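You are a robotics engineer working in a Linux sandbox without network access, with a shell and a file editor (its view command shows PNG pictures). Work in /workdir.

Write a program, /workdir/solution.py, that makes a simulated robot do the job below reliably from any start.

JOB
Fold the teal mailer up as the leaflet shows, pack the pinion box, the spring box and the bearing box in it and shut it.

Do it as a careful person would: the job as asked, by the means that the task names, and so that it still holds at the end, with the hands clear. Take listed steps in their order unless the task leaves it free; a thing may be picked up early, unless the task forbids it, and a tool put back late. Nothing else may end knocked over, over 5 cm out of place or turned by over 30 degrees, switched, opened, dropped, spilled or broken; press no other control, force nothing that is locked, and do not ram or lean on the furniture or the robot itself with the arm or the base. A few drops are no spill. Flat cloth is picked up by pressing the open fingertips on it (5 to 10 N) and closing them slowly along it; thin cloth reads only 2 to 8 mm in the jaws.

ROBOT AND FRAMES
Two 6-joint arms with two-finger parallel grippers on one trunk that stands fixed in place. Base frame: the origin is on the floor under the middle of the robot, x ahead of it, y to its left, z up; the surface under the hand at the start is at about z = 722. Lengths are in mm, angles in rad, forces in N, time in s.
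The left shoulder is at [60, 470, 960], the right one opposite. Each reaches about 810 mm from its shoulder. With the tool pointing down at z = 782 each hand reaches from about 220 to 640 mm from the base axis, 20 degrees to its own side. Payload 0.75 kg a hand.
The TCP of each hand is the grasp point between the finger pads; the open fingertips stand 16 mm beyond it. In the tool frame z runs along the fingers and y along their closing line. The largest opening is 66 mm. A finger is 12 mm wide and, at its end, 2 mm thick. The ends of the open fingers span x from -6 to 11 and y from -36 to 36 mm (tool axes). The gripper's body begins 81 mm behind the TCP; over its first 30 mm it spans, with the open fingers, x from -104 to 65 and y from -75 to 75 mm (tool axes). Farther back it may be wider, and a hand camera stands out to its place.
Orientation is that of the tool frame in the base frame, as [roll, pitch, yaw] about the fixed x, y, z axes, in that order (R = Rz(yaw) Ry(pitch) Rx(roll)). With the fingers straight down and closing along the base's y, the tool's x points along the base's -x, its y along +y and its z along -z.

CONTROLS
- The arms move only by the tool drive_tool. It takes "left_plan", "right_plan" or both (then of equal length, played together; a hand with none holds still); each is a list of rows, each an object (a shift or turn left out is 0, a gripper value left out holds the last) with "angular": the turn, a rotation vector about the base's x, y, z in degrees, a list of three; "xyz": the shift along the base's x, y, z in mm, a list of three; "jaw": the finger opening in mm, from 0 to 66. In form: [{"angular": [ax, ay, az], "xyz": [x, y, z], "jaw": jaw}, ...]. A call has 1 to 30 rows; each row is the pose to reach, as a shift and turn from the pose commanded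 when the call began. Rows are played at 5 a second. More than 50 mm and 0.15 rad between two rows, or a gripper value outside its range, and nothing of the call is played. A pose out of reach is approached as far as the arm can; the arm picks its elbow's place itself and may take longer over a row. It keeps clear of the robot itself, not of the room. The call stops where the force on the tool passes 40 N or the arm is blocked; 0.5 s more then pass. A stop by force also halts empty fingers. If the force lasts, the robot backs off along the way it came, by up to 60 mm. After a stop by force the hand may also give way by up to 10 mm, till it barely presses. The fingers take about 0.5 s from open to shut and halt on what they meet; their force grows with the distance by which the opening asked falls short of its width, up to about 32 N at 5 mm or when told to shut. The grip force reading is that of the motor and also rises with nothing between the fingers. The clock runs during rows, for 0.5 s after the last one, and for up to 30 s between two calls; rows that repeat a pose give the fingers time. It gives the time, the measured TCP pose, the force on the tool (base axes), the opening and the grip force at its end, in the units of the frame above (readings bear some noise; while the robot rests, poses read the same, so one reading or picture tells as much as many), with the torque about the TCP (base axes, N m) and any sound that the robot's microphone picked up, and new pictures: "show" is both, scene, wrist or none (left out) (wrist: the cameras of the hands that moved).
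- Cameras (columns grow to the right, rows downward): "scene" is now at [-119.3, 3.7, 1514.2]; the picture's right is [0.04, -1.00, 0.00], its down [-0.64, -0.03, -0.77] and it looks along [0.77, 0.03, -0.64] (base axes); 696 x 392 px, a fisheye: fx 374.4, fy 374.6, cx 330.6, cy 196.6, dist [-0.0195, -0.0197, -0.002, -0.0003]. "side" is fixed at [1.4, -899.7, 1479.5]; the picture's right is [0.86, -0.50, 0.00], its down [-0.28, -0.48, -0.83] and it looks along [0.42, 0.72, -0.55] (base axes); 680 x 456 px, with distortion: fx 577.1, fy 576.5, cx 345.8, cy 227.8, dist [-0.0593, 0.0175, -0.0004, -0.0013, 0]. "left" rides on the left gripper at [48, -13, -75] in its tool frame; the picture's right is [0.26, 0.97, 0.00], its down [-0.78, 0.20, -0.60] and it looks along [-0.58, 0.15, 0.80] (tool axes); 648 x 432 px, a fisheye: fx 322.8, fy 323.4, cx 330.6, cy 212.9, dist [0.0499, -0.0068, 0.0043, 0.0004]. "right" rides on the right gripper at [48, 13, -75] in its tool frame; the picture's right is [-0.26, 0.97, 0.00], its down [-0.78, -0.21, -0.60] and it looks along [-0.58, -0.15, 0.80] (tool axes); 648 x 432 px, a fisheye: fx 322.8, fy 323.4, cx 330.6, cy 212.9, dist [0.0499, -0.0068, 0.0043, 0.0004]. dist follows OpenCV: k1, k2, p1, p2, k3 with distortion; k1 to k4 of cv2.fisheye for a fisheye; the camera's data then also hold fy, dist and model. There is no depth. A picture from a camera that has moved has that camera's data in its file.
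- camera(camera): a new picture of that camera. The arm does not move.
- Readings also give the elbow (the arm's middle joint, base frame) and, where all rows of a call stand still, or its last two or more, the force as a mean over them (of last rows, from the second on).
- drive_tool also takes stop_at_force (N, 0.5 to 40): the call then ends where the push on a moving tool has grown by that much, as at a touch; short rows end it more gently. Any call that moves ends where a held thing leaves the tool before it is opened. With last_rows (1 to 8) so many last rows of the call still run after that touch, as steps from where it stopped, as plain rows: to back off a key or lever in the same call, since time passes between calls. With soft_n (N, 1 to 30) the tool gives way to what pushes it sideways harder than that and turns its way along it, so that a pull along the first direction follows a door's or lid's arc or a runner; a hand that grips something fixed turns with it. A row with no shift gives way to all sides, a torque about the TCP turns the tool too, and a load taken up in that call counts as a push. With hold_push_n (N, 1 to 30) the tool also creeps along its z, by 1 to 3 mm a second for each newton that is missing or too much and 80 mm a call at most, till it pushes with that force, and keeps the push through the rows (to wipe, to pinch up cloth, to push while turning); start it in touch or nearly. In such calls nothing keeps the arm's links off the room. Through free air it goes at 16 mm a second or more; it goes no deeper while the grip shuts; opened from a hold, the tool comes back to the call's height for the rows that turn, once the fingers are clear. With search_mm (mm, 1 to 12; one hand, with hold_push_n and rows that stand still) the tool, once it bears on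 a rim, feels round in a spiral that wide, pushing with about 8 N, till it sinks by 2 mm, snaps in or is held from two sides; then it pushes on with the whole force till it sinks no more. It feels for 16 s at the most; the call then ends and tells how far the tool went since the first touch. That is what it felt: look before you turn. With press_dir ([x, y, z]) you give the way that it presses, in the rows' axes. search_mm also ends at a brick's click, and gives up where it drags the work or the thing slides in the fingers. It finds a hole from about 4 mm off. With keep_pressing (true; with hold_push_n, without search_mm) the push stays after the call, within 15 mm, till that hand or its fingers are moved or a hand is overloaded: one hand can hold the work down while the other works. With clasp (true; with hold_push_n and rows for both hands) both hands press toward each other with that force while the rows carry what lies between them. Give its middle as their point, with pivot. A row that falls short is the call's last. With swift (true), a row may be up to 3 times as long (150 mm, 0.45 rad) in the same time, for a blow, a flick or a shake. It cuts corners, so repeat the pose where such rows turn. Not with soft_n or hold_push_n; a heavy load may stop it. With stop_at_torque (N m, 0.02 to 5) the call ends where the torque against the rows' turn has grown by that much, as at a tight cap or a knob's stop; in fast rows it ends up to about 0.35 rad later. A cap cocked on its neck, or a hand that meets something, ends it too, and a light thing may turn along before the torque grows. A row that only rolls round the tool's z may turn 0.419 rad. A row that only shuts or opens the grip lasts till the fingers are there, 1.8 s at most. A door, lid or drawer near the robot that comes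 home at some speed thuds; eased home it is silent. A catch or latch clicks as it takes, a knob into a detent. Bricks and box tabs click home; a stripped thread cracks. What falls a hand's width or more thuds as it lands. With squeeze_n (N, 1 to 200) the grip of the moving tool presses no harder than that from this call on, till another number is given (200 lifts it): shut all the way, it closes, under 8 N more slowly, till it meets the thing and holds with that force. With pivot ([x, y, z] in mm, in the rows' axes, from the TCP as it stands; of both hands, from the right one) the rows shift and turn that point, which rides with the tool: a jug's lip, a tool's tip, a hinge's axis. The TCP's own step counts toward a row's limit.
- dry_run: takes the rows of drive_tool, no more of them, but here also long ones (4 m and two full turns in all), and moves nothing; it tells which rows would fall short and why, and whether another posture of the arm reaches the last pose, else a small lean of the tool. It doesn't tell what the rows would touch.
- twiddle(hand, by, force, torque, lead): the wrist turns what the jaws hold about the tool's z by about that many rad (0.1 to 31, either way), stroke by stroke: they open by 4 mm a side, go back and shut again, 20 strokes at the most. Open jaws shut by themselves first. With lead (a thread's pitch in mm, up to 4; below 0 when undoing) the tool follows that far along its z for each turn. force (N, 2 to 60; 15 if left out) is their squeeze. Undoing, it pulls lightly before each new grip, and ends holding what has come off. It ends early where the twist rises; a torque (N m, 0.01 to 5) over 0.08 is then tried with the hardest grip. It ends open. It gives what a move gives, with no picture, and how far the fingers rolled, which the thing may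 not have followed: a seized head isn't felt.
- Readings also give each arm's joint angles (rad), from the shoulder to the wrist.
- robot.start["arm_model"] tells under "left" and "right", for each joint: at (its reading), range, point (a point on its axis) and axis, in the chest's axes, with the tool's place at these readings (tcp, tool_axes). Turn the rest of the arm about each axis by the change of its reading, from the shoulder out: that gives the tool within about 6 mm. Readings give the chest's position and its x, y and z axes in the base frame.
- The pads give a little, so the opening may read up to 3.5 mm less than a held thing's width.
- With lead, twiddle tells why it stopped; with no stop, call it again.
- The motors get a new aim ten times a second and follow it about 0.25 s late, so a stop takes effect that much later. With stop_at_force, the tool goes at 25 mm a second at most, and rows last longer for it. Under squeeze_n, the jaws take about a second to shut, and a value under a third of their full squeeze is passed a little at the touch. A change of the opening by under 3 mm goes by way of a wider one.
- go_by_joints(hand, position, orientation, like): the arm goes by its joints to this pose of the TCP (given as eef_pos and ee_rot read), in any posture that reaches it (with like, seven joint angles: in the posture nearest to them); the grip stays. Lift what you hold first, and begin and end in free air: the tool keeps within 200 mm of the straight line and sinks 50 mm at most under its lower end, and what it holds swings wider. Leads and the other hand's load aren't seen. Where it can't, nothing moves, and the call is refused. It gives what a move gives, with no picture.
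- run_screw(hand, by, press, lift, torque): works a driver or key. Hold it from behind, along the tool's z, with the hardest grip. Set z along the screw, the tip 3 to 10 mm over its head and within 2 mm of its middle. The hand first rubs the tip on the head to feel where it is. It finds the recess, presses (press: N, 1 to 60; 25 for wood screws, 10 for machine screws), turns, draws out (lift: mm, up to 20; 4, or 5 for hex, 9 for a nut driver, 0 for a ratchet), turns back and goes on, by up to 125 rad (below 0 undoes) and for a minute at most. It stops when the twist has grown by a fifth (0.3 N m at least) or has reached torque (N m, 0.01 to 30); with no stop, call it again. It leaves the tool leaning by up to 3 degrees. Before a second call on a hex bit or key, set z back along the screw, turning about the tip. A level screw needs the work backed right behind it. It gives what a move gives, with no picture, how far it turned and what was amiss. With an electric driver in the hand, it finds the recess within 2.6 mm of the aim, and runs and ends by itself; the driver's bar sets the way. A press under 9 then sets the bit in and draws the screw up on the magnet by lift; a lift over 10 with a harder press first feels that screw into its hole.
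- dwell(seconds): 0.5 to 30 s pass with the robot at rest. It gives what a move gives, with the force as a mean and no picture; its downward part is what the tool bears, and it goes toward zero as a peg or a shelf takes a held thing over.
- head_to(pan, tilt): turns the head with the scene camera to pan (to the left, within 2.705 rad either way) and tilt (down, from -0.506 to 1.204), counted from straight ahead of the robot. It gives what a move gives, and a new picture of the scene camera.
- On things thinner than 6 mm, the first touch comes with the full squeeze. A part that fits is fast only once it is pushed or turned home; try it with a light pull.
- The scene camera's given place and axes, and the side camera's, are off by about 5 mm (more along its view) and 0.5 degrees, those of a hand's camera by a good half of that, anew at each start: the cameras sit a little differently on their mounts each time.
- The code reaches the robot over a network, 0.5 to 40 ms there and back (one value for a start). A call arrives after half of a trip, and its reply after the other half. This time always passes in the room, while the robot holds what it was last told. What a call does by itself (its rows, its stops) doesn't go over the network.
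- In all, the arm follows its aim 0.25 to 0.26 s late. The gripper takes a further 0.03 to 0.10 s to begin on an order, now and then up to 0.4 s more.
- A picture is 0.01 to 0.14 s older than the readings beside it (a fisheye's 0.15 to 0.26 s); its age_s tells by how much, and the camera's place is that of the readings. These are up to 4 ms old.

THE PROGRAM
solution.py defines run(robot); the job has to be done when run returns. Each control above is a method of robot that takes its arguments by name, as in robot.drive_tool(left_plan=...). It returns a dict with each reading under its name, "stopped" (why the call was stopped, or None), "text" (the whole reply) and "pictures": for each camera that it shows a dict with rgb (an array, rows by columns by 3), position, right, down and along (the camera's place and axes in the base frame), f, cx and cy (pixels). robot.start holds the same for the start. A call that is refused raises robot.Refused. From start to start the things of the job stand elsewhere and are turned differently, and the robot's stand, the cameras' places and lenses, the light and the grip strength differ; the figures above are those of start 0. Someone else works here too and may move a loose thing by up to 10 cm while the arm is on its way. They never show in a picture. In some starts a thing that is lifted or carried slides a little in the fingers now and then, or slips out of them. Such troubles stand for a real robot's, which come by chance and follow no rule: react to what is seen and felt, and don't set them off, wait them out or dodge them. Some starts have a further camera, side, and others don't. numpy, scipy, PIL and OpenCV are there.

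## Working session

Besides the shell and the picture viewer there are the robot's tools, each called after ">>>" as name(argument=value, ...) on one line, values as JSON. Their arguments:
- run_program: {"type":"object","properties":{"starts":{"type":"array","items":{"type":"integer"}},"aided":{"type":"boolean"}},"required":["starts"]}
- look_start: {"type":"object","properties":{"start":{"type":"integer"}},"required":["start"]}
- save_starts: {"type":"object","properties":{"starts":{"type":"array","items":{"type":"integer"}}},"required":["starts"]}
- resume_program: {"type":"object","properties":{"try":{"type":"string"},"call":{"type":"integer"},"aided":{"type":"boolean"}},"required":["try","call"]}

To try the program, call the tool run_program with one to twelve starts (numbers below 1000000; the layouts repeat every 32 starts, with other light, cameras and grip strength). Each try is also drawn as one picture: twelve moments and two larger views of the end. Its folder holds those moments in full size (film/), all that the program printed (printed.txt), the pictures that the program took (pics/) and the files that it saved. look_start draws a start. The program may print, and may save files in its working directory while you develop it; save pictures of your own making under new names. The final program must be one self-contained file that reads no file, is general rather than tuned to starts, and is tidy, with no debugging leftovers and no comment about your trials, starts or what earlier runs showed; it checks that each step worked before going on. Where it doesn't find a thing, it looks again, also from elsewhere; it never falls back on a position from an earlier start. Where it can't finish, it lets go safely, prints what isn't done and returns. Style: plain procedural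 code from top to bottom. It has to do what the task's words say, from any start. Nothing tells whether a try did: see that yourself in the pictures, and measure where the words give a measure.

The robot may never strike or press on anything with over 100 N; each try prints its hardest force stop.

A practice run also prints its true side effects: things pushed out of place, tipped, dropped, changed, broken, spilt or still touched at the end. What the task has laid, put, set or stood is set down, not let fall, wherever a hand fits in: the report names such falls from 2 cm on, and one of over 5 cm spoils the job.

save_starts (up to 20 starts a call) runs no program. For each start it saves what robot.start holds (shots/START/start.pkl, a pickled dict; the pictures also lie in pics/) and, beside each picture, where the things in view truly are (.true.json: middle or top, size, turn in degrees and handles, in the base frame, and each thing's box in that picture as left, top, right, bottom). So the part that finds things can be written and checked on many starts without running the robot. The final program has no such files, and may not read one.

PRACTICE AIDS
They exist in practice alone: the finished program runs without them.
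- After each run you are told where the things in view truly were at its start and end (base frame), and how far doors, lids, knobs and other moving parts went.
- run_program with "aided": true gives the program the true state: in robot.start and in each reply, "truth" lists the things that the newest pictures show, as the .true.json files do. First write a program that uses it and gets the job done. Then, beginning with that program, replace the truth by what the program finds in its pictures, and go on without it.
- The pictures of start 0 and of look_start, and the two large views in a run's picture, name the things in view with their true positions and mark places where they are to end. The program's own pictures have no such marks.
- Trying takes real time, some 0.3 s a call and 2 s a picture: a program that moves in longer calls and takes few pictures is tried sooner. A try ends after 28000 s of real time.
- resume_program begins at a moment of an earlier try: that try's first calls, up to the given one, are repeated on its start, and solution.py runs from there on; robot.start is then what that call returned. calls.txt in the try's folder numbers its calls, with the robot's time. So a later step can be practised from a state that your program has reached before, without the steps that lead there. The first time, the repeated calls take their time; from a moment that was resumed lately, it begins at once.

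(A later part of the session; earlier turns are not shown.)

```bash
cd /workdir; cat dev/core.py
```

```text
import numpy as np
from scipy.spatial.transform import Rotation

# ---------------------------------------------------------------- arm model
HANDS = ("left", "right")
SHOULDER = {"left": np.array([60.0, 470, 960]), "right": np.array([60.0, -470, 960])}
SIGNS = {"left": np.array([-1.0, 1, 1, -1, 1, -1]), "right": np.ones(6)}
LOW = np.array([-3.05, -1.81, 0.04, -3.05, -1.83, -3.05])
HIGH = np.array([3.05, 1.22, 3.10, 3.05, 2.19, 3.05])
FLANGE = np.array([[0.0, 0, 1], [0, 1, 0], [-1, 0, 0]])
DOWN = np.diag([-1.0, 1, -1])
LAG = np.array([4.5, 12.5, 7.0, 2.5, 2.5, 6.0]) * 1e-3      # rad that friction holds a joint back
GIVE = np.array([5.0, 4.3, 4.0, 15.0, 5.0, 50.0]) * 1e-6    # rad per N mm
rad = np.radians
ARM = {}
HEARD = []


def rot_x(a):
    c, s = np.cos(a), np.sin(a)
    return np.array([[1, 0, 0], [0, c, -s], [0, s, c]])


def rot_y(a):
    c, s = np.cos(a), np.sin(a)
    return np.array([[c, 0, s], [0, 1, 0], [-s, 0, c]])


def rot_z(a):
    c, s = np.cos(a), np.sin(a)
    return np.array([[c, -s, 0], [s, c, 0], [0, 0, 1]])


def rotvec(R):
    return Rotation.from_matrix(R).as_rotvec()


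def rotmat(w):
    return Rotation.from_rotvec(w).as_matrix()


def orient(heading, tilt, spin=0):
    """Tool axes: fingers tilted from the vertical toward a heading, then spun about themselves (degrees)."""
    return rot_z(rad(heading)) @ rot_y(-rad(tilt)) @ DOWN @ rot_z(rad(spin))


def chain(hand, q):
    """TCP, tool axes, joint axes and points on these axes."""
    q = q * SIGNS[hand]
    R1 = rot_z(q[0])
    R2 = R1 @ rot_y(q[1])
    elbow = SHOULDER[hand] + R2 @ [60, 0, 300]
    R3 = R2 @ rot_y(q[2] - np.pi / 2)
    wrist = elbow + 300 * R3[:, 0]
    R4 = R3 @ rot_x(q[3])
    R5 = R4 @ rot_y(q[4])
    axes = np.array([R1[:, 2], R1[:, 1], R1[:, 1], R3[:, 0], R4[:, 1], R5[:, 0]]) * SIGNS[hand][:, None]
    points = np.array([SHOULDER[hand], SHOULDER[hand], elbow, wrist, wrist, wrist])
    return wrist + 199.7 * R5[:, 0], R5 @ rot_x(q[5]) @ FLANGE, axes, points


def solve(hand, P, R, like=None):
    """Joint angles for a pose (the wrist posture nearest to like), or None beyond the arm's length."""
    w = P - 199.7 * R[:, 2] - SHOULDER[hand]
    flat, dist, upper = np.hypot(w[0], w[1]), np.linalg.norm(w), np.hypot(60, 300)
    if dist > upper + 299.5:
        return None
    lean = np.arctan2(flat, w[2]) - np.arccos((upper ** 2 + dist ** 2 - 300 ** 2) / (2 * upper * dist))
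    bend = np.pi - np.arccos((upper ** 2 + 300 ** 2 - dist ** 2) / (600 * upper))
    q1, q2, q3 = np.arctan2(w[1], w[0]), lean - np.arctan2(60, 300), bend + np.arctan2(60, 300)
    M = (rot_z(q1) @ rot_y(q2 + q3 - np.pi / 2)).T @ R @ FLANGE.T
    q4, q5, q6 = np.arctan2(M[1, 0], -M[2, 0]), np.arccos(np.clip(M[0, 0], -1, 1)), np.arctan2(M[0, 1], M[0, 2])
    both = [np.array([q1, q2, q3, q4, q5, q6]) * SIGNS[hand],
            np.array([q1, q2, q3, q4 - np.copysign(np.pi, q4), -q5, q6 - np.copysign(np.pi, q6)]) * SIGNS[hand]]
    if like is None:
        return both[0] if abs(q4) < 2.6 else both[1]
    return min(both, key=lambda q: np.abs(q - like).sum())


def sag(hand, q):
    """How far each joint hangs off its command under the arm's weight."""
    P, R, axes, points = chain(hand, q)
    load = lambda at: np.cross(at - points, [0, 0, -1e-6]).__mul__(axes).sum(1)
    return (load(points[2]) * [0, 49, 0, 0, 0, 0] + load(points[3]) * [0, -17, 45, 0, 0, 0]
            + load(P) * [0, 35, -4, 51, 17, 0] + (load(P - 100 * R[:, 0]) - load(P)) * [0, 0, 0, -22, -18, 39])


# ---------------------------------------------------------------- moving
class Trouble(Exception):
    """The job cannot go on as planned."""


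def read_pose(reply, hand):
    return np.array(reply[hand + "_eef_pos"]), Rotation.from_euler("xyz", reply[hand + "_ee_rot"]).as_matrix()


def take_readings(reply):
    HEARD.extend(line for line in reply["text"].split("\n") if line.startswith("heard"))
    for hand, arm in ARM.items():
        joints = np.delete(np.array(reply[hand + "_joint angles"]), 2)
        arm["pose"] = read_pose(reply, hand)
        fine = solve(hand, *arm["pose"], like=joints)
        arm["read"] = fine if fine is not None and np.abs(fine - joints).max() < 0.02 else joints
        arm["force"] = np.array(reply.get(hand + "_mean force", reply[hand + "_ft_force"]))
        arm["width"] = reply[hand + "_gripper_width"]


def begin(robot):
    for hand in HANDS:
        ARM[hand] = dict(offset=np.zeros(6), mount=np.zeros(6), sense=np.zeros(6), bias=np.zeros(6),
                         lag=LAG.copy(), push=np.zeros(3), jaw=66.0)
    take_readings(robot.start)
    for hand, arm in ARM.items():
        arm["goal"] = arm["read"].copy()
        arm["command"] = (chain(hand, arm["read"] - sag(hand, arm["read"]))[0], DOWN)


def hand_pose(hand, key="read"):
    """Where the hand truly is (or, with key "goal", where it was last sent)."""
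    return chain(hand, ARM[hand][key] + ARM[hand]["offset"])[:2]


def joints_for(hand, P, R, like=None):
    q = solve(hand, P, R, like)
    if q is None or (q - ARM[hand]["offset"] < LOW + 0.03).any() or (q - ARM[hand]["offset"] > HIGH - 0.03).any():
        raise Trouble("the %s hand cannot reach %s" % (hand, np.round(P)))
    return q - ARM[hand]["offset"]


def stations(hand, way, step):
    """Cuts a way of (TCP, axes, jaw, push, free) into rows of (joints, jaw, push); free legs go by the joints."""
    arm = ARM[hand]
    q, jaw, push, rows = arm["goal"], arm["jaw"], arm["push"], []
    for P1, R1, jaw1, push1, free in way:
        P0, R0 = chain(hand, q + arm["offset"])[:2]
        q0, jaw0, push0 = q, jaw, push
        P1, R1 = P0 if P1 is None else P1, R0 if R1 is None else R1
        jaw, push = jaw if jaw1 is None else jaw1, np.zeros(3) if push1 is None else np.array(push1, float)
        turn = rotvec(R1 @ R0.T)
        count = max(np.linalg.norm(P1 - P0) / step, np.linalg.norm(turn) / min(0.11, step / 100), 1)
        if free:
            q1 = joints_for(hand, P1, R1)
            count = max(count, np.abs(q1 - q0).max() / 0.12)
        count = int(np.ceil(count - 1e-6))
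        for t in np.arange(1, count + 1) / count:
            q = q0 + (q1 - q0) * t if free else joints_for(hand, P0 + (P1 - P0) * t, rotmat(turn * t) @ R0, q)
            rows.append((q, jaw0 + (jaw - jaw0) * t, push0 + (push - push0) * t))
    return rows


def aims(hand, rows):
    """Commanded poses that make the soft arm pass through these rows, no step larger than is allowed."""
    arm = ARM[hand]
    last, sense, pose, out = arm["goal"], arm["sense"], arm["command"], []
    for q, jaw, push in rows:
        sense = np.clip(sense + (q - last) / 0.002, -1, 1)
        P, R, axes, points = chain(hand, q)
        torque = np.cross(axes, P + 16 * R[:, 2] - points) @ push
        P, R = chain(hand, q - sag(hand, q) + arm["lag"] * sense + GIVE * torque)[:2]
        P, R = P + arm["bias"][:3], rotmat(arm["bias"][3:]) @ R
        turn = rotvec(R @ pose[1].T)
        count = int(max(np.linalg.norm(P - pose[0]) / 48, np.linalg.norm(turn) / 0.145, np.abs(q - last).max() / 0.2)) + 1
        for t in np.arange(1, count + 1) / count:
            out.append(dict(command=(pose[0] + (P - pose[0]) * t, rotmat(turn * t) @ pose[1]),
                            goal=last + (q - last) * t, sense=sense, jaw=jaw, push=push))
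        last, pose = q, (P, R)
    return out


def play(robot, rows, show="none", **options):
    """Plays rows of both hands together. A stopped call makes the measured pose the new starting point."""
    for hand, arm in ARM.items():
        if arm.pop("slack", False) and hand not in rows:
            rows = {**rows, hand: [(arm["goal"], arm["jaw"], arm["push"])]}
    plans = {hand: aims(hand, r) for hand, r in rows.items()}
    total = max(len(p) for p in plans.values())
    for first in range(0, total, 30):
        last, call = min(first + 30, total), {}
        for hand, plan in plans.items():
            P0, R0 = ARM[hand]["command"]
            part = [plan[min(i, len(plan) - 1)] for i in range(first, last)]
            call[hand + "_plan"] = [dict(xyz=(a["command"][0] - P0).tolist(), jaw=float(np.clip(a["jaw"], 0, 66)),
                                         angular=np.degrees(rotvec(a["command"][1] @ R0.T)).tolist()) for a in part]
            ARM[hand].update(part[-1])
        reply = robot.drive_tool(show=show if last == total else "none", **call, **options)
        take_readings(reply)
        if reply["stopped"] or "out of reach" in reply["text"]:
            for hand, arm in ARM.items():
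                held = chain(hand, arm["read"] - sag(hand, arm["read"]))[:2]
                if hand in plans:
                    arm.update(command=held, goal=arm["read"], sense=np.zeros(6), push=np.zeros(3), bias=np.zeros(6))
                elif reply["stopped"]:
                    arm.update(command=held, bias=np.zeros(6), slack=True)
            if "left the tool" in str(reply["stopped"]):
                done = first + int(reply["stopped"].split("row ")[1].split()[0])
                rest = {hand: [(a["goal"], a["jaw"], a["push"]) for a in plan[min(done, len(plan) - 1):]]
                        for hand, plan in plans.items()}
                return play(robot, rest, show, **options)
            raise Trouble(reply["stopped"] or [l for l in reply["text"].split("\n") if "out of reach" in l][0])
    return reply


def move(robot, step=20, left=None, right=None, **options):
    ways = {hand: way for hand, way in zip(HANDS, (left, right)) if way}
    return play(robot, {hand: stations(hand, way, step) for hand, way in ways.items()}, **options)


def trim(robot, hands, tolerance=1.2):
    """In free air: corrects what is left between the goal and the readings.
    A big joint's miss is laid partly to its friction and partly to a bias of the command."""
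    for share, slack in ((0.9, 1), (0.5, 1), (0.5, 1.2), (0.5, 1.4), (0.5, 1.6), (0.5, 1.8)):
        rows = {}
        for hand in hands:
            arm = ARM[hand]
            (P0, R0), (P1, R1, axes, points) = arm["pose"], chain(hand, arm["goal"])
            miss = np.r_[P1 - P0, rotvec(R1 @ R0.T)]
            if np.linalg.norm(miss * [1, 1, 1, 30, 30, 30]) > tolerance * slack:
                joints, sense = (arm["goal"] - arm["read"])[:3], arm["sense"][:3]
                off = np.abs(joints) > 0.0013
                sliding = off & (np.abs(sense) > 0.9)
                arm["lag"][:3] = np.clip(arm["lag"][:3] + (1 - share) * joints * sense * sliding, 0.6 * LAG[:3], 1.4 * LAG[:3])
                miss -= (joints * (1 - share * sliding)) @ np.c_[np.cross(axes, P1 - points), axes][:3]
                limit = np.array([30, 30, 30, 0.1, 0.1, 0.1])
                arm["bias"] = np.clip(arm["bias"] + miss, -limit, limit)
                arm["sense"] = np.r_[np.where(off, np.sign(joints), sense), arm["sense"][3:]]
                rows[hand] = [(arm["goal"], arm["jaw"], arm["push"])]
        if not rows:
            break
        play(robot, rows)
```

```bash
cd /workdir; cat dev/model.py dev/see.py dev/find.py
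```

```text
from core import *

# ---------------------------------------------------------------- the mailer
# Its frame: x toward the lid, y to the left of that, the origin on the table under the middle of the base.
X, Y, Z = np.eye(3)
HINGES = {"front": ("base", -X, 51.5), "back": ("base", X, 51.5), "lid": ("back", X, 112.5), "tuck": ("lid", X, 212)}
SIDES = {"left": 1, "right": -1}
for side, out in (("left", Y), ("right", -Y)):
    HINGES.update({side + " front ear": ("front", out, 79.5), side + " back ear": ("back", out, 79.5),
                   side + " wing": ("lid", out, 72.5), side + " outer": ("base", out, 83.3),
                   side + " top": (side + " outer", out, 144.5), side + " inner": (side + " top", out, 151.5)})


def panel_frame(name, angles):
    """Turn and shift that take a panel from the flat blank to its folded place."""
    if name == "base":
        return np.eye(3), np.zeros(3)
    parent, out, distance = HINGES[name]
    R0, t0 = panel_frame(parent, angles)
    R, at = rotmat(np.cross(out, Z) * rad(angles.get(name, 0))), out * distance + 1.5 * Z
    return R0 @ R, t0 + R0 @ (at - R @ at)


def axes_from(along, closing):
    return np.column_stack([np.cross(closing, along), closing, along])
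from model import *
import cv2

TABLE = 722.0
TIP = np.array([2.0, 0, 16])
BOX = {"angles": {name: 0.0 for name in HINGES}}
HEAD = {"shift": np.zeros(6)}
EAR = [(54.3, 80), (110.3, 80), (109, 103.5), (95, 129), (54.3, 129)]
OUTLINES = {"base": [(-51.5, -83), (51.5, -83), (51.5, 83), (-51.5, 83)],
            "front": [(-112.5, -82), (-51.5, -82), (-51.5, 82), (-112.5, 82), (-112.5, 10), (-108.3, 8.7), (-103, 0), (-108.3, -8.7), (-112.5, -10)],
            "back": [(51.5, -82), (112.5, -82), (112.5, 82), (51.5, 82)],
            "lid": [(112.5, -74), (212, -74), (212, 74), (112.5, 74)],
            "tuck": [(212, -68.5), (246, -68.5), (260.5, -62.5), (266.5, -48), (266.5, 48), (260.5, 62.5), (246, 68.5), (212, 68.5)]}
for side, s in SIDES.items():
    for part, corners in (("back ear", EAR), ("front ear", [(-x, y) for x, y in EAR[::-1]]),
                          ("wing", [(114.5, 74), (204.5, 74), (187, 125.5), (157, 125.5), (145, 117.5), (130, 104.5), (119, 90), (114.5, 77)]),
                          ("outer", [(-52.8, 83.3), (52.8, 83.3), (52.8, 144.5), (-52.8, 144.5)]),
                          ("top", [(-52.8, 144.5), (52.8, 144.5), (52.8, 151.5), (-52.8, 151.5)]),
                          ("inner", [(-49.3, 151.5), (49.3, 151.5), (46, 211), (-46, 211)])):
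        OUTLINES[side + " " + part] = [(x, s * y) for x, y in corners[::s]]
PANELS = list(OUTLINES)


def lineage(name):
    return [name] + (lineage(HINGES[name][0]) if name in HINGES else [])


def chart_blank():
    """A map of the flat blank by panel, and points along the panels' edges."""
    chart, points = np.full((600, 600), 255, np.uint8), []
    for index, name in enumerate(PANELS):
        cv2.fillPoly(chart, [np.int32((np.array(OUTLINES[name]) + 300) * 16)], index, shift=4)
    for index, name in enumerate(PANELS):
        corners = np.array(OUTLINES[name], float)
        for a, b in zip(corners, np.roll(corners, -1, 0)):
            length = np.linalg.norm(b - a)
            out = np.array([b[1] - a[1], a[0] - b[0]]) / length
            for p in (a + (b - a) * t / length for t in np.arange(2.5, length - 2.4, 4)):
                beyond = chart[tuple(np.int32(np.round(p + 2 * out + 300))[::-1])]
                hinged = beyond < 255 and (lineage(name)[1:2] == [PANELS[beyond]] or lineage(PANELS[beyond])[1:2] == [name])
                if abs(p[0]) > 13 or abs(p[1]) < 200:
                    points.append([*p, *out, index, not hinged])
    return chart, np.array(points)


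CHART, EDGES = chart_blank()
CARRIES = {hinge: np.array([hinge in lineage(name) for name in PANELS]) for hinge in HINGES}


def set_frame(at, yaw):
    BOX.update(at=np.array([at[0], at[1], TABLE], float), yaw=float(yaw), axes=rot_z(rad(yaw)))


def placed_panels():
    frames = [panel_frame(name, BOX["angles"]) for name in PANELS]
    return np.array([BOX["axes"] @ R for R, _ in frames]), np.array([BOX["at"] + BOX["axes"] @ t for _, t in frames])


# ---------------------------------------------------------------- pictures
def layers(rgb):
    """The smoothed colours; where the robot hides the view; and votes for (teal) and against the mailer."""
    colour = cv2.GaussianBlur(rgb.astype(np.float32), (0, 0), 0.8)
    dark = (colour.max(-1) < 95) & (np.ptp(colour, axis=-1) < 0.25 * colour.max(-1) + 6)
    hidden = dark & (cv2.dilate(cv2.erode(np.uint8(dark), np.ones((5, 5))), np.ones((9, 9))) > 0)
    votes = np.where(hidden, 0, np.where(teal_of(colour) > 0.2, 1, -1))
    return dict(colour=colour, hidden=np.float32(hidden), votes=np.float32(votes))


def view_of(name, picture):
    """A picture with its camera's place; a hand's camera is tied to that hand's joints."""
    left, _, right = np.linalg.svd(np.column_stack([picture[k] for k in ("right", "down", "along")]))
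    view = dict(picture, name=name, at=np.array(picture["position"], float), axes=left @ right, wobble=np.zeros(6),
                **layers(picture["rgb"]))
    if name in ARM:
        P, R = ARM[name]["pose"]
        view.update(joints=ARM[name]["read"], at=R.T @ (view["at"] - P), axes=R.T @ view["axes"])
    return view


def camera_pose(view):
    at, axes = view["at"], view["axes"]
    if view["name"] in ARM:
        arm = ARM[view["name"]]
        P, R = chain(view["name"], view["joints"] + arm["offset"])[:2]
        turn = R @ rotmat(arm["mount"][3:])
        at, axes = P + R @ TIP + turn @ (at + arm["mount"][:3] - TIP), turn @ axes
    else:
        at, axes = at + HEAD["shift"][:3], rotmat(HEAD["shift"][3:]) @ axes
    return at + view["wobble"][:3], rotmat(view["wobble"][3:]) @ axes


def project(view, points, pose=None):
    at, axes = pose or camera_pose(view)
    p = (points - at) @ axes
    flat = np.hypot(p[..., 0], p[..., 1]) + 1e-9
    angle = np.arctan2(flat, p[..., 2])
    bent = angle * np.polyval([*view["dist"][::-1], 1], np.minimum(angle, 1.4) ** 2) / flat
    return np.stack([view["cx"] + view["f"] * bent * p[..., 0], view["cy"] + view["fy"] * bent * p[..., 1]], -1)


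def sample(view, pixels, layer="colour"):
    return cv2.remap(view[layer], pixels.astype(np.float32), None, cv2.INTER_LINEAR)


def teal_of(colour):
    """Near 0.6 on the mailer, below 0 on wood and on the card's cut edges."""
    return (np.minimum(colour[..., 1], 1.1 * colour[..., 2]) - colour[..., 0]) / (colour.max(-1) + 20)


def first_hit(eye, points, turns, shifts):
    """How far along the rays from the eye to the points they first meet the mailer (1 at the point)."""
    origin, ray = np.einsum("pji,pj->pi", turns, eye - shifts), np.einsum("pji,nj->pni", turns, points - eye)
    share = (1.5 - origin[:, 2:]) / np.where(np.abs(ray[..., 2]) < 1e-6, 1e-6, ray[..., 2])
    cell = np.clip(origin[:, None, :2] + share[..., None] * ray[..., :2] + 300.5, 0, 599).astype(int)
    inside = (CHART[cell[..., 1], cell[..., 0]] == np.arange(len(PANELS))[:, None]) & (share > 0)
    return np.where(inside, share, np.inf)


def visible_edges(view, wanted=None):
    """The points where teal should end in this picture: outlines, and cut edges that show their brown core."""
    (eye, axes), (turns, shifts) = camera_pose(view), placed_panels()
    edges = EDGES if wanted is None else EDGES[wanted[EDGES[:, 4].astype(int)]]
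    panel, rows = edges[:, 4].astype(int), np.arange(len(edges))
    R, t = turns[panel], shifts[panel]
    facing = np.einsum("ni,ni->n", R[:, :, 2], eye - t) > 1.5
    points = np.einsum("nij,nj->ni", R, np.c_[edges[:, :2], 3.0 * facing]) + t
    out = np.einsum("nij,nj->ni", R[:, :, :2], edges[:, 2:4])
    distance = np.linalg.norm(eye - points, axis=1)
    toward = (eye - points) / distance[:, None]
    across = np.cross(np.cross(R[:, :, 2], out), toward)
    across *= (np.sign((across * out).sum(1)) / np.maximum(np.linalg.norm(across, axis=1), 1e-6))[:, None]
    hits = first_hit(eye, points - 1.0 * out, turns, shifts)
    hits[panel, rows] = np.inf
    clear = hits.min(0) > 1 - 3 / distance
    outline = np.isinf(first_hit(eye, points + across * (2 + distance / 150)[:, None], turns, shifts).min(0))
    core = (edges[:, 5] > 0) & ((out * toward).sum(1) * 3 * view["f"] / distance > 2)
    broad = (across * out).sum(1) * 40 * view["f"] / distance > 4
    pixels = project(view, points, (eye, axes))
    keep = clear & broad & (outline | core) & (pixels > 4).all(1) & (pixels < np.array(view["rgb"].shape[1::-1]) - 5).all(1)
    points, pixels, across, along = points[keep], pixels[keep], across[keep], np.cross(R[:, :, 2], out)[keep]
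    slopes = np.stack([project(view, points + step, (eye, axes)) - pixels for step in np.eye(3) * 0.1], -1) / 0.1
    tangent = np.einsum("nij,nj->ni", slopes, along)
    normal = tangent[:, ::-1] * [1, -1] / np.linalg.norm(tangent, axis=1)[:, None]
    gain = np.einsum("ni,nij->nj", normal, slopes)
    sign = np.sign((gain * across).sum(1))[:, None]
    return points, panel[keep], pixels, normal * sign, gain * sign


def find_edges(view, pixels, normal, reach):
    """Looks along each normal, reach pixels either way: the offset of the edge, and 1 if found, -1 if not, 0 if hidden."""
    half = int(reach.max() * 2) + 1
    steps = np.arange(-half - 5, half + 6) / 2
    line = pixels[:, None] + normal[:, None] * steps[:, None]
    colour, hidden, offsets = sample(view, line), sample(view, line, "hidden") > 0.5, steps[5:-5]
    teal, level = teal_of(colour), colour @ np.float32([-1, 0.5, 0.5])
    drop = (level[:, :-4] - level[:, 4:])[:, 3:-3]
    outer = np.minimum(teal[:, 8:-2], teal[:, 10:])
    valid = ((teal[:, :-10] > 0.2) & (outer < np.minimum(0.2, teal[:, :-10] - 0.25)) & ~hidden[:, 10:] & (drop > 8)
             & (np.abs(offsets) <= reach[:, None]) & (drop >= (level[:, :-4] - level[:, 4:])[:, 2:-4]) & (drop > (level[:, :-4] - level[:, 4:])[:, 4:-2]))
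    best = np.where(valid, np.sqrt(np.abs(drop)) * (1 - 0.6 * np.abs(offsets) / reach[:, None]), 0).argmax(1)
    rows = np.arange(len(best))
    a, b, c = [(level[:, :-4] - level[:, 4:])[rows, best + k] for k in (2, 3, 4)]
    offset = offsets[best] + 0.25 * (a - c) / np.minimum(a - 2 * b + c, -1e-3)
    covered = hidden[:, half + 5 - 4] | hidden[:, half + 5 + 5]
    return offset, np.where(valid.any(1), 1, np.where(covered, 0, -1))


def twists_of(view, key):
    """For each number of a parameter, how it moves the mailer as this camera sees it (shift, turn about the origin)."""
    spin = lambda axes, at: np.c_[np.cross(at, axes), axes]
    rigid = lambda axes, at: -np.r_[np.c_[axes, 0 * axes], spin(axes, at)]
    eye = camera_pose(view)[0]
    if key == "place":
        return np.r_[np.eye(6)[:2], spin(Z[None], BOX["at"]) * rad(1)]
    if key in HINGES:
        parent, out, distance = HINGES[key]
        R, t = panel_frame(parent, BOX["angles"])
        return spin((BOX["axes"] @ R @ np.cross(out, Z))[None], BOX["at"] + BOX["axes"] @ (R @ (out * distance + 1.5 * Z) + t)) * rad(1)
    if key == id(view) or key == view["name"] == "scene":
        return rigid(np.eye(3), eye)
    if key in ((view["name"], "offset"), (view["name"], "mount")):
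        P, R, axes, points = chain(view["name"], view["joints"] + ARM[view["name"]]["offset"])
        return rigid(R.T, P + R @ TIP) if key[1] == "mount" else -spin(axes, points)


def adjust(views, key, change):
    if key == "place":
        set_frame(BOX["at"][:2] + change[:2], BOX["yaw"] + change[2])
    elif key in HINGES:
        BOX["angles"][key] += change[0]
    elif key == "scene":
        HEAD["shift"] = HEAD["shift"] + change
    elif isinstance(key, tuple):
        ARM[key[0]][key[1]] = ARM[key[0]][key[1]] + change
    else:
        next(view for view in views if id(view) == key)["wobble"] += change


def fit(views, spreads, reaches=(10, 6, 4, 2.5, 2), wanted=None):
    """Moves the parameters (key: how far each may well be off) till the model's edges lie on those seen.
    Gives for each panel how many of its edge points were found and how many were missed."""
    spreads = {**spreads, **{id(view): [0.6] * 3 + [0.0015] * 3 for view in views}}
    prior = 1 / np.concatenate([np.ravel(s) for s in spreads.values()]) ** 2
    ends, total = np.cumsum([np.size(s) for s in spreads.values()]), np.zeros(len(prior))
    for reach in reaches:
        blocks = []
        for view in views:
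            points, panel, pixels, normal, gain = visible_edges(view, wanted)
            if not len(points):
                continue
            scale = np.linalg.norm(gain, axis=1)
            offset, state = find_edges(view, pixels, normal, np.clip(reach * scale, 1.5, 45))
            lever, columns = np.c_[gain, np.cross(points, gain)], []
            for key, spread in spreads.items():
                twists = twists_of(view, key)
                column = np.zeros((len(points), np.size(spread))) if twists is None else lever @ twists.T
                columns.append(column * CARRIES[key][panel, None] if key in HINGES else column)
            blocks.append((np.hstack(columns), offset, state, np.hypot(0.5, 0.5 * scale), np.hypot(0.6, 0.3 * reach * scale), panel))
        if not blocks:
            return np.zeros((2, len(PANELS)))
        slopes, offset, state, noise, limit, panel = [np.concatenate(part) for part in zip(*blocks)]
        change = np.zeros(len(prior))
        for widen in (3, 2, 1.4, 1, 1, 1):
            weight = (state > 0) / (1 + ((offset - slopes @ change) / (widen * limit)) ** 2) ** 2 / (2 * noise) ** 2
            change = np.linalg.solve((slopes.T * weight) @ slopes + np.diag(prior), (slopes.T * weight) @ offset - prior * total)
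        total += change
        for key, part in zip(spreads, np.split(change, ends[:-1])):
            adjust(views, key, part)
    found = (state > 0) & (np.abs(offset - slopes @ change) < 2.2 * noise)
    return np.array([np.bincount(panel[chosen], minlength=len(PANELS)) for chosen in (found, ~found & (state != 0))])


def from_above(view, height, middle, size, cell, layer="colour"):
    """The picture laid on a level plane: columns along x, rows along y."""
    steps = (np.arange(size) - size // 2) * cell
    x, y = np.meshgrid(middle[0] + steps, middle[1] + steps)
    return sample(view, project(view, np.stack([x, y, np.full_like(x, height)], -1)), layer)


def search_mailer(view, yaws, cell=4.0):
    """Slides the model's shadow, as cast from the camera, over the teal in the picture."""
    middle, eye = np.array([420.0, 120.0]), camera_pose(view)[0]
    votes = from_above(view, TABLE, middle, 261, cell, "votes") - 0.2 * from_above(view, TABLE, middle, 261, cell, "hidden")
    for _ in range(2):
        at, results = BOX["at"][:2], []
        for yaw in yaws:
            set_frame(at, yaw)
            shadow = np.zeros((171, 171), np.uint8)
            for name, R, t in zip(PANELS, *placed_panels()):
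                ray = np.c_[OUTLINES[name], np.full(len(OUTLINES[name]), 1.5)] @ R.T + t - eye
                corners = eye[:2] + ray[:, :2] * (TABLE - eye[2]) / ray[:, 2:]
                cv2.fillPoly(shadow, [np.int32(((corners - at) / cell + 85) * 16)], 1, shift=4)
            _, score, _, spot = cv2.minMaxLoc(cv2.matchTemplate(votes, shadow.astype(np.float32), cv2.TM_CCORR))
            results.append((score, score / shadow.sum(), yaw, spot))
        _, share, yaw, spot = max(results)
        set_frame(middle + (np.array(spot) + 85 - 130) * cell, yaw)
        yaws = yaw + np.arange(-4, 5, 2)
    return share


def find_fingers(views):
    """How far a hand's camera sits off its given place, from the outline of the open fingertips in its pictures."""
    view, pose = dict(views[0], colour=np.mean([v["colour"].max(-1) for v in views], 0)), (views[0]["at"], views[0]["axes"])
    ends = [(x, s * 33, 16.5, 0, 0, 1) for s in (1, -1) for x in np.linspace(0.3, 6.3, 8)]
    flanks = [(-1.7 - 0.26 * d, s * (33 + 0.06 * d), 16 - d, -1, 0, 0.26) for s in (1, -1) for d in np.linspace(2, 26, 8)]
    points, out = np.split(np.array(ends + flanks), 2, axis=1)
    pixels = project(view, points, pose)
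    normal = (project(view, points + 0.1 * np.cross(out, Y), pose) - pixels)[:, ::-1] * [1, -1]
    normal *= (np.sign(((project(view, points + 0.1 * out, pose) - pixels) * normal).sum(1)) / np.linalg.norm(normal, axis=1))[:, None]
    shift, grid = np.zeros(3), np.mgrid[-7:8, -7:8, -7:8].reshape(3, -1).T
    for step, width in ((1.7, 3), (0.5, 1.5), (0.12, 1.2)):
        trials = shift + grid * step
        pixels = project(view, points - trials[:, None], pose)
        contrast = sample(view, pixels + width * normal) - sample(view, pixels - width * normal)
        shift = trials[np.sqrt(np.maximum(contrast, 0)).mean(1).argmax()]
    return shift
from see import *

# ---------------------------------------------------------------- looking
CALIBRATION = {"place": [10, 10, 3], "scene": [5] * 3 + [0.009] * 3}
for hand in HANDS:
    CALIBRATION.update({(hand, "offset"): [0.01] * 3 + [0.02] * 2 + [0.05], (hand, "mount"): [0.3] * 3 + [0.004] * 3})
LATCHED = set()


def pictures(robot, *cameras):
    take_readings(robot.dwell(seconds=0.5))
    return [view_of(name, robot.camera(camera=name)["pictures"][name]) for name in cameras]


def support(view, reach=4):
    """How well a picture bears out the model: its edges, and the teal that it covers (in cm2) less all else."""
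    points, _, pixels, normal, gain = visible_edges(view)
    if not len(points):
        return 0.0
    limit = np.clip(reach * np.linalg.norm(gain, axis=1), 1.5, 45)
    offset, state = find_edges(view, pixels, normal, limit)
    shadow, pose = np.zeros(view["votes"].shape, np.uint8), camera_pose(view)
    for index, (R, t) in enumerate(zip(*placed_panels())):
        rim = EDGES[EDGES[:, 4] == index, :2] @ R[:, :2].T + 1.5 * R[:, 2] + t
        cv2.fillPoly(shadow, [np.int32(project(view, rim, pose) * 16)], 1, shift=4)
    covered = view["votes"][shadow > 0].sum() * (np.linalg.norm(pose[0] - BOX["at"] - 60 * Z) / view["f"] / 10) ** 2
    return np.where(state > 0, 1 - np.minimum(1, (offset / limit) ** 2), 0.3 * state).sum() + covered


def locate(views, changed):
    """Fits the mailer to new pictures; changed gives the range to search for each hinge that was worked on.
    Gives the share of the model's edge points that were found."""
    steady = ~np.any([np.zeros(len(PANELS), bool)] + [CARRIES[name] for name in changed], axis=0)
    loose = {name: [3] for name in HINGES if name not in LATCHED}
    fit(views, {"place": [10, 10, 5]}, (14, 8, 5), steady)
    for name, (low, high) in changed.items():
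        scores = []
        for angle in np.arange(low, high + 1, 2.5 if name in ("back", "lid") else 5.0):
            BOX["angles"][name] = angle
            scores.append((sum(support(view) for view in views), angle))
        BOX["angles"][name], loose[name] = max(scores)[1], [6]
    found, missed = fit(views, {"place": [4, 4, 2], **loose}, (6, 4, 2.5, 2)).sum(1)
    return found / max(found + missed, 60)


def look(robot, *hands, changed={}):
    """Brings the mailer's place and angles up to date. If it isn't as expected, the whole table is searched, then every hinge."""
    before = BOX["at"], BOX["yaw"], dict(BOX["angles"])
    for attempt in range(3):
        views = pictures(robot, "scene", *hands)
        if attempt:
            BOX["angles"].update(before[2])
            search_mailer(views[0], before[1] + np.arange(-60, 61, 6))
        if attempt == 2:
            changed = {name: (-45, 105) for name in HINGES if name not in LATCHED}
        share = locate(views, changed)
        seen(robot, views, before, changed, share)
        if share > 0.5:
            return
        robot.dwell(seconds=3)
    raise Trouble("the mailer is not to be made out")


def seen(*a): pass


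# ---------------------------------------------------------------- the small boxes
SIZES = {"pinion box": (62, 44), "spring box": (56, 40), "bearing box": (50, 36)}
HEIGHT, TRAY_FLOOR = 16, 726.0


def tint(colour, name):
    """Two maps: high on the red, yellow or purple of the box of that name, and high on white."""
    red, green, blue = np.moveaxis(colour, -1, 0)
    level = {"pinion box": red - np.maximum(green, blue) - np.abs(green - blue), "spring box": np.minimum(red, green) - blue,
             "bearing box": 1.4 * (np.minimum(1.5 * red, blue) - green)}[name]
    return np.dstack([np.maximum(level / (colour.max(-1) + 20), 0), colour.min(-1) / 255])


def part_match(view, name, top, poses):
    """For each x, y, yaw: how far the box's coloured faces and the white band on its top stand out."""
    half, eye = np.array(SIZES[name]) / 2, camera_pose(view)[0]
    along, across = np.linspace(-1, 1, 7) * (half[0] - 3), np.linspace(-1, 1, 5) * (half[1] - 3)
    face = [(u, v * half[1]) for u in along for v in (0.85, 0.4, -0.1)]
    band = [(u, v * half[1]) for u in along for v in (-0.4, -0.8)]
    rim = np.array([(u, s * half[1], 0, s) for u in along for s in (1, -1)] + [(s * half[0], v, s, 0) for v in across for s in (1, -1)])
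    c, s = np.cos(rad(poses[:, 2])), np.sin(rad(poses[:, 2]))
    turn = np.stack([np.c_[c, s], np.c_[-s, c]], 1)
    edge, out = poses[:, None, :2] + rim[:, :2] @ turn, rim[:, 2:] @ turn
    near = ((eye[:2] - edge) * out).sum(-1) > 0

    def level(xy, z):
        return sample(view, project(view, np.concatenate([xy, np.broadcast_to(z, xy.shape[:2])[..., None]], -1))).mean(1)

    face, band = [level(poses[:, None, :2] + np.array(points) @ turn, top) for points in (face, band)]
    within, around = level(edge - 1.5 * out, top - 0.8 * HEIGHT * near), level(edge + 2.5 * out, top - HEIGHT * near)
    colour = 0.5 * face[:, 0] + 0.7 * within[:, 0] - around[:, 0] - 0.2 * band[:, 0]
    return colour + np.minimum(0.5 * (band[:, 1] - around[:, 1]), colour)


def find_part(view, name, floor=TRAY_FLOOR, middle=(430, -40), span=620):
    """The best match for a box in one picture: its score, and x, y and the yaw of its length."""
    view, top, size = dict(view, colour=tint(view["colour"], name)), floor + HEIGHT, int(span / 3)
    plan = from_above(view, top, middle, size, 3.0)[..., 0]
    spots, results = cv2.GaussianBlur(plan, (0, 0), 4) - cv2.GaussianBlur(plan, (0, 0), 12), []
    for _ in range(3):
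        spot = cv2.minMaxLoc(spots)[3]
        cv2.circle(spots, spot, 14, -1, -1)
        pose = np.r_[np.array(middle) + (np.array(spot) - size // 2) * 3.0, 0]
        for step, turn, count in ((4, 15, 12), (1.4, 4, 4), (0.4, 1.2, 4)):
            poses = pose + np.mgrid[-4:5, -4:5, -count:count + 1].reshape(3, -1).T * [step, step, turn]
            scores = part_match(view, name, top, poses)
            pose = poses[scores.argmax()]
        results.append((scores.max(), pose))
    return max(results, key=lambda result: result[0])
```

```bash
cd /workdir; sed -n 1,300p dev/job.py
```

```text
from find import *


def say(*a): pass


# ---------------------------------------------------------------- moving about the mailer
ROOM = {}
PARK = {"left": (np.array([350.0, 290, 985]), orient(-75, 0)), "right": (np.array([350.0, -250, 985]), orient(75, 0))}


def tip_to(p, R, jaw=None, push=None, finger=0.0, free=False):
    """A leg that takes a fingertip (finger mm along the closing line) to p, all in the mailer's frame."""
    M = BOX["axes"]
    return BOX["at"] + M @ (np.array(p, float) - R @ (TIP + finger * Y)), M @ R, jaw, None if push is None else M @ push, free


def tip_now(hand, finger=0.0):
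    P, R = hand_pose(hand)
    return BOX["axes"].T @ (P + R @ (TIP + finger * Y) - BOX["at"])


def on_panel(name, p, angles=None):
    turn, shift = panel_frame(name, angles or BOX["angles"])
    return turn @ np.array(p, float) + shift


def park(robot, *hands):
    move(robot, step=40, **{hand: [(*PARK[hand], 66, None, True)] for hand in hands})


def arrive(robot, hand, hover, via=(), changed={}):
    """Goes to a hover pose and looks from there; follows a mailer that isn't where it was."""
    for _ in range(3):
        leg = hover()
        move(robot, step=40, **{hand: [*via, leg]})
        look(robot, hand, changed=changed)
        if np.linalg.norm(hover()[0] - leg[0]) < 15:
            return
        via = ()
    raise Trouble("the mailer does not lie still")


def within_room(at, yaw):
    """The nearest place where the mailer, turned that way, keeps off the leaflet and the tray."""
    points = np.vstack([on_panel(name, [*corner, 0]) for name in PANELS for corner in OUTLINES[name]]) @ rot_z(rad(yaw)).T
    x, low = min(at[0], ROOM["far"] - points[:, 0].max()), points[points[:, 2] < 30]
    return np.array([x, max(at[1], (np.interp(x + low[:, 0], *ROOM["tray"]) + 9 - low[:, 1]).max())])


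def lies_at(goal, yaw, reach=14, turn=6):
    return np.linalg.norm(BOX["at"][:2] - within_room(goal, yaw)) < reach and abs(BOX["yaw"] - yaw) < turn


def carry(robot, leg, goal, yaw, middle=None):
    """Slides the gripped mailer over the table; leg gives the grip in the mailer's frame."""
    start, yaw0, way = BOX["at"][:2], BOX["yaw"], []
    shares, places = ([0, 1], [start, goal]) if middle is None else ([0, 0.35, 0.65, 1], [start, middle, middle, goal])
    count = int(np.clip(abs(yaw - yaw0) / 7, 10, 26))
    for t in np.arange(1, count + 1) / count:
        turned = yaw0 + (yaw - yaw0) * t
        set_frame(within_room([np.interp(t, shares, v) for v in zip(*places)], turned), turned)
        way.append(leg())
    move(robot, step=14, left=way)


def press_down(robot, hand, p, R, hover, force):
    """The shut fingers press the mailer on the table, and stay there."""
    if "hold" in BOX and BOX["hold"][0] == hand and np.linalg.norm(tip_now(hand) - p) < 9:
        return
    unhold(robot)
    arrive(robot, hand, lambda: tip_to(p + hover, R, 0, free=True))
    move(robot, step=30, **{hand: [tip_to(p + 8 * Z, R)]})
    trim(robot, [hand], 2)
    move(robot, step=5, **{hand: [tip_to(p, R), tip_to(p, R, push=-force * Z)]})
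    BOX["hold"] = hand, p, R


def hold_base(robot, x, y, heading, spin, force=20, tilt=46):
    R = orient(heading - BOX["yaw"], tilt, spin)
    press_down(robot, "right", np.array([x, y, 4.0]), R, 70 * Z - 30 * R[:, 2], force)


def hold_wall(robot, side, hand, x=-20, y=60, tilt=62, force=26):
    s = SIDES[side]
    press_down(robot, hand, np.array([x, s * y, 65.0]), orient(-90 * s, tilt, 90 * s), np.array([0, 30 * s, 50]), force)


def unhold(robot):
    if "hold" in BOX:
        hand, p, R = BOX.pop("hold")
        move(robot, step=20, **{hand: [tip_to(p + 6 * Z, R), tip_to(p + 15 * Z - 60 * R[:, 2], R), tip_to(p + 70 * Z - 80 * R[:, 2], R)]})


def back_off(robot):
    """The hands that aren't holding the mailer down let go, draw back and go aside."""
    for hand in HANDS:
        P, R = hand_pose(hand)
        if hand != BOX.get("hold", [None])[0] and np.linalg.norm(P - PARK[hand][0]) > 40:
            jaw, drawn = min(66, ARM[hand]["width"] + 14), P - 50 * R[:, 2] + 20 * Z
            high = np.array([*drawn[:2], max(drawn[2], PARK[hand][0][2] - 30)])
            for way in ([(P + 3 * Z, R, jaw, None, False)] * 3, [(drawn, R, jaw, None, False)], [(high, R, jaw, None, False)]):
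                try:
                    move(robot, step=15, squeeze_n=200, **{hand: way})
                except Trouble:
                    continue
            park(robot, hand)


# ---------------------------------------------------------------- lifting flat card
def clamp_lift(robot, name, across, length, flip, top):
    """One finger presses at the hinge, the other on the flap's edge; rolling the hand tips the flap up."""
    _, out, distance = HINGES[name]
    hinge, span = out * distance + across + 3 * Z, min(66, length + 10)
    inside, level, press = span - length - 2.5, np.degrees(2.4 / span), -18 * Z
    top -= np.clip(BOX["angles"][name] - 2, 0, 15)

    def leg(lift, tilt, jaw, width, push=None, free=False):
        R = orient(np.degrees(np.arctan2(-out[1], -out[0])), tilt, 90 * flip)
        return tip_to(hinge - out * inside + lift * Z, R, jaw, push, flip * width / 2, free)

    arrive(robot, "left", lambda: leg(70, level, span, span, free=True))
    move(robot, step=30, left=[leg(6, level, span, span)])
    trim(robot, ["left"])
    move(robot, step=4, left=[leg(0, level, span, span), leg(0, level, span, span, press)])
    press = press + np.clip(ARM["left"]["force"][2] - 22, 0, 8) * Z
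    move(robot, step=4, left=[leg(0, level, span - 14, span - 2.5, press)] * 2, squeeze_n=10)
    width = ARM["left"]["width"]
    say(robot, "clamped", "left")
    if width < span - 10.5:
        move(robot, step=15, squeeze_n=200, left=[leg(6, level, width, width), leg(60, level, span, span)])
        return
    move(robot, step=12, left=[leg(0, -t, span - 14, width, press) for t in np.linspace(0, top, 5)[1:]])
    say(robot, "rolled", "left")
    now = ARM["left"]["width"]
    move(robot, step=5, left=[leg(0, -top, span - 14, width)] * 2 + [leg(2, -top, now + 2, width), leg(6, -top, span, width)])
    move(robot, step=15, squeeze_n=200, left=[leg(15, -top, span, width), leg(60, 0, span, width)])
    look(robot, "left", changed={name: (0, 25)})


def ear_leg(lift, jaw=None, angle=0, free=False):
    """Both fingers on the edges of the left back ear, clear above the slot beside it; it turns with the back wall."""
    turn, shift = panel_frame("back", {"back": angle})
    return tip_to(turn @ [81.7, 103, 5.6 + lift] + shift, turn @ orient(180, 2.5, -90), jaw, free=free)


def take_ear(robot):
    """Lifts the ear a little, if need be, and grips it across its width."""
    for least in (13, 15, 18, 20, 20):
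        if BOX["angles"]["left back ear"] < least:
            clamp_lift(robot, "left back ear", 77 * X, 49.5, -1, 42)
        if BOX["angles"]["left back ear"] < 13:
            continue
        arrive(robot, "left", lambda: ear_leg(55, 66, free=True))
        for lift in (4, 0):
            move(robot, step=25, left=[ear_leg(lift)])
            trim(robot, ["left"], 1.5)
        move(robot, step=4, squeeze_n=20, left=[ear_leg(0, jaw) for jaw in (66, 46, 46)])
        say(robot, "ear held", "left")
        if 50 < ARM["left"]["width"] < 61:
            return
        move(robot, step=20, left=[ear_leg(2, 66), ear_leg(55)])
        look(robot, "left", changed={"left back ear": (0, 35)})
    raise Trouble("the ear slips from the fingers")


def drag_by_ear(robot, goal, yaw):
    take_ear(robot)
    carry(robot, lambda: ear_leg(3), goal, yaw)
    say(robot, "carried", "left")
    move(robot, step=20, squeeze_n=200, left=[ear_leg(1), ear_leg(1, 64), ear_leg(1, 64), ear_leg(20, 64), ear_leg(55, 66)])
    look(robot, "left", "right")


def lift_by_ear(robot):
    """Raises the back wall a little by its ear, then presses that ear flat, since a bent one would prop the wall up."""
    def over_ear(z):
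        return tip_to([62, 116, z], orient(180, 2.5, -90), 0)

    take_ear(robot)
    move(robot, step=10, left=[ear_leg(1, None, angle) for angle in np.linspace(0, 50, 6)])
    say(robot, "lifted", "left")
    move(robot, step=12, squeeze_n=200, left=[ear_leg(1, None, 35), ear_leg(1, None, 22), ear_leg(2, 66, 22),
                                              ear_leg(2, 66, 22), ear_leg(35, 66, 22)])
    move(robot, step=12, left=[over_ear(45), over_ear(45), over_ear(5), over_ear(5)])
    say(robot, "ear flat", "left")
    move(robot, step=25, left=[over_ear(40), ear_leg(70, 66, 22)])
    look(robot, "left", changed={"back": (0, 35), "left back ear": (0, 30)})


# ---------------------------------------------------------------- back wall and front wall
def on_wall(name, y, radius, angle):
    """A point on the outer face of the front or back wall, that far from its hinge."""
    out = HINGES[name][1]
    return on_panel(name, out * (51.5 + radius) + y * Y, {name: angle})


def crease(robot, wall, leg, finger=0.0):
    """Presses an overfolded wall ever harder, till it is bent so far that it will stay upright."""
    out, angle = HINGES[wall][1], 140
    for force in (10, 16, 21, 25, 28, 30, 30, 32, 32, 32):
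        slant = out * np.sin(rad(angle + 5)) + Z * (1 - np.cos(rad(angle + 5)))
        move(robot, step=5, left=[leg(angle, -force * slant / np.linalg.norm(slant))] * 6)
        p = tip_now("left", finger)
        angle = max(angle, np.degrees(np.arctan2(p[2] - 1.5, p @ out - 51.5)) + 3)
        say(robot, "crease %d %.0f" % (force, angle), "left")
        if angle >= 156.5 or np.linalg.norm(ARM["left"]["force"]) > 26:
            break
    return angle


def fold_back_wall(robot):
    """The shut fingers go under the tuck and sweep it over; then they slide down and crease the wall."""
    def leg(radius, angle, y=42, push=None, free=False):
        tilt = np.interp(angle, [10, 40, 120, 140], [45, 55, 55, 45])
        return tip_to(on_wall("back", y, radius, angle), orient(-105, tilt, -90), 0, push, 0, free)

    hold_base(robot, -35, -77, 82, 22, 18, 48)
    if BOX["angles"]["back"] < 12:
        lift_by_ear(robot)
    now = BOX["angles"]["back"]
    if now < 12:
        return
    move(robot, step=40, left=[leg(185, now + 25, 150, free=True), leg(182, max(7, now - 18), 100), leg(180, max(6, now - 18), 55)])
    sweep = ((178, 20), (175, 35), (172, 50), (170, 65), (168, 80), (160, 96), (138, 108), (120, 118))
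    move(robot, step=22, left=[leg(radius, angle) for radius, angle in sweep if angle > now - 10])
    say(robot, "up", "left")
    move(robot, step=15, left=[leg(100, 128, 36), leg(75, 132, 30), leg(50, 134, 25), leg(50, 140, 25)])
    angle = crease(robot, "back", lambda angle, push: leg(50, angle, 25, push))
    move(robot, step=15, left=[leg(50, angle, 25), leg(50, 132, 25), leg(100, 125, 36), leg(150, 112), leg(165, 95),
                               leg(168, 75), leg(180, 68, 150)])
    unhold(robot)
    park(robot, "left", "right")
    BOX["angles"].update({"right back ear": -30, "left back ear": -30, "right wing": -15})
    look(robot, "left", "right", changed={"back": (10, 105), "left back ear": (-45, 20), "right back ear": (-45, 5), "right wing": (-30, 5)})


def drag_by_tuck(robot, goal, yaw):
    def leg(lift, jaw=None, aside=0, free=False):
        return tip_to(on_panel("tuck", [244, 35 + aside, 1.5]) + lift * Z, orient(0, 0, 90), jaw, free=free)

    arrive(robot, "left", lambda: leg(0, 66, 75, True))
    move(robot, step=25, left=[leg(0), leg(0)])
    move(robot, left=[leg(0, 0)] * 2)
    say(robot, "tuck held", "left")
    carry(robot, lambda: leg(4), goal, yaw)
    move(robot, step=20, left=[leg(0), leg(0, 50), leg(0, 66), leg(0, 66, 110)])
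    park(robot, "left")
    look(robot, "left", "right")


def fold_front_wall(robot):
    """The near finger's pad scoops the wall's upper edge; past the upright, its tip creases the wall."""
    def leg(angle, push=None, back=0.0, lift=0.0, free=False):
        jaw, tilt = np.interp(angle, [60, 140], [66, 26]), np.interp(angle, [15, 90, 140], [3, 20, 33])
        p = on_wall("front", 22 if held > -62 else -19, 61 if angle < 70 else 49, angle)
        if angle < 70:
            p = p - rot_y(-rad(tilt)) @ Z * min(14, p[2] - 2.5)
        return tip_to(p - back * X + lift * Z, orient(0, tilt, 90), jaw, push, -jaw / 2, free)

    first, held = max(10, BOX["angles"]["front"] - 15), np.clip(110 - BOX["at"][1], -76, -52)
    hold_base(robot, 26, held, 78, 90, 22)
    arrive(robot, "left", lambda: leg(first, None, 4, 60, True))
    move(robot, step=30, left=[leg(first, None, 4, 6)])
    trim(robot, ["left"])
    move(robot, step=8, left=[leg(first, None, 4)] + [leg(a) for a in (12, 17, 24, 32, 45, 60, 75, 95) if a > first])
    say(robot, "up", "left")
    move(robot, step=12, left=[leg(120), leg(140)])
    angle = crease(robot, "front", leg, -13)
    move(robot, step=12, left=[leg(a) for a in (angle, 140, 120, 95, 75)] + [leg(75, None, 5, 70)])
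    BOX["angles"].update({"right front ear": -35, "left front ear": -35})
    look(robot, "left", changed={"front": (5, 105), "left front ear": (-45, 5), "right front ear": (-45, 5)})


def square_walls(robot):
    """Nudges the front wall, and the back wall by the tuck, to the upright."""
    def leg(x, z, free=False):
        return tip_to([x, 20, z], orient(0, 12, 90), 0, free=free)

    move(robot, step=40, left=[leg(-80, 150, True), leg(-80, 45)])
    move(robot, step=6, left=[leg(-51, 45)])
    say(robot, "front squared", "left")
    move(robot, step=30, left=[leg(-75, 45), leg(-75, 180), leg(-40, 245), leg(110, 245), leg(115, 200)])
    move(robot, step=12, left=[leg(25, 200)])
    say(robot, "back squared", "left")
    move(robot, step=30, left=[leg(70, 200), leg(70, 245)])
    park(robot, "left")
    look(robot, "left", changed={"back": (75, 100), "front": (75, 100)})


# ---------------------------------------------------------------- side walls
LEAN = 12


def fold_ear(robot, side, wall):
    """The shut fingers push an ear far round and keep it there a while, so that it stays square."""
    s, e, ear = SIDES[side], 1 if wall == "back" else -1, "%s %s ear" % (side, wall)

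    def leg(angle, away=0, free=False):
        p = on_panel(ear, [e * 72.5, s * np.interp(angle, [10, 60], [120, 113.5]), -3], {wall: 88, ear: max(angle, 0)})
```

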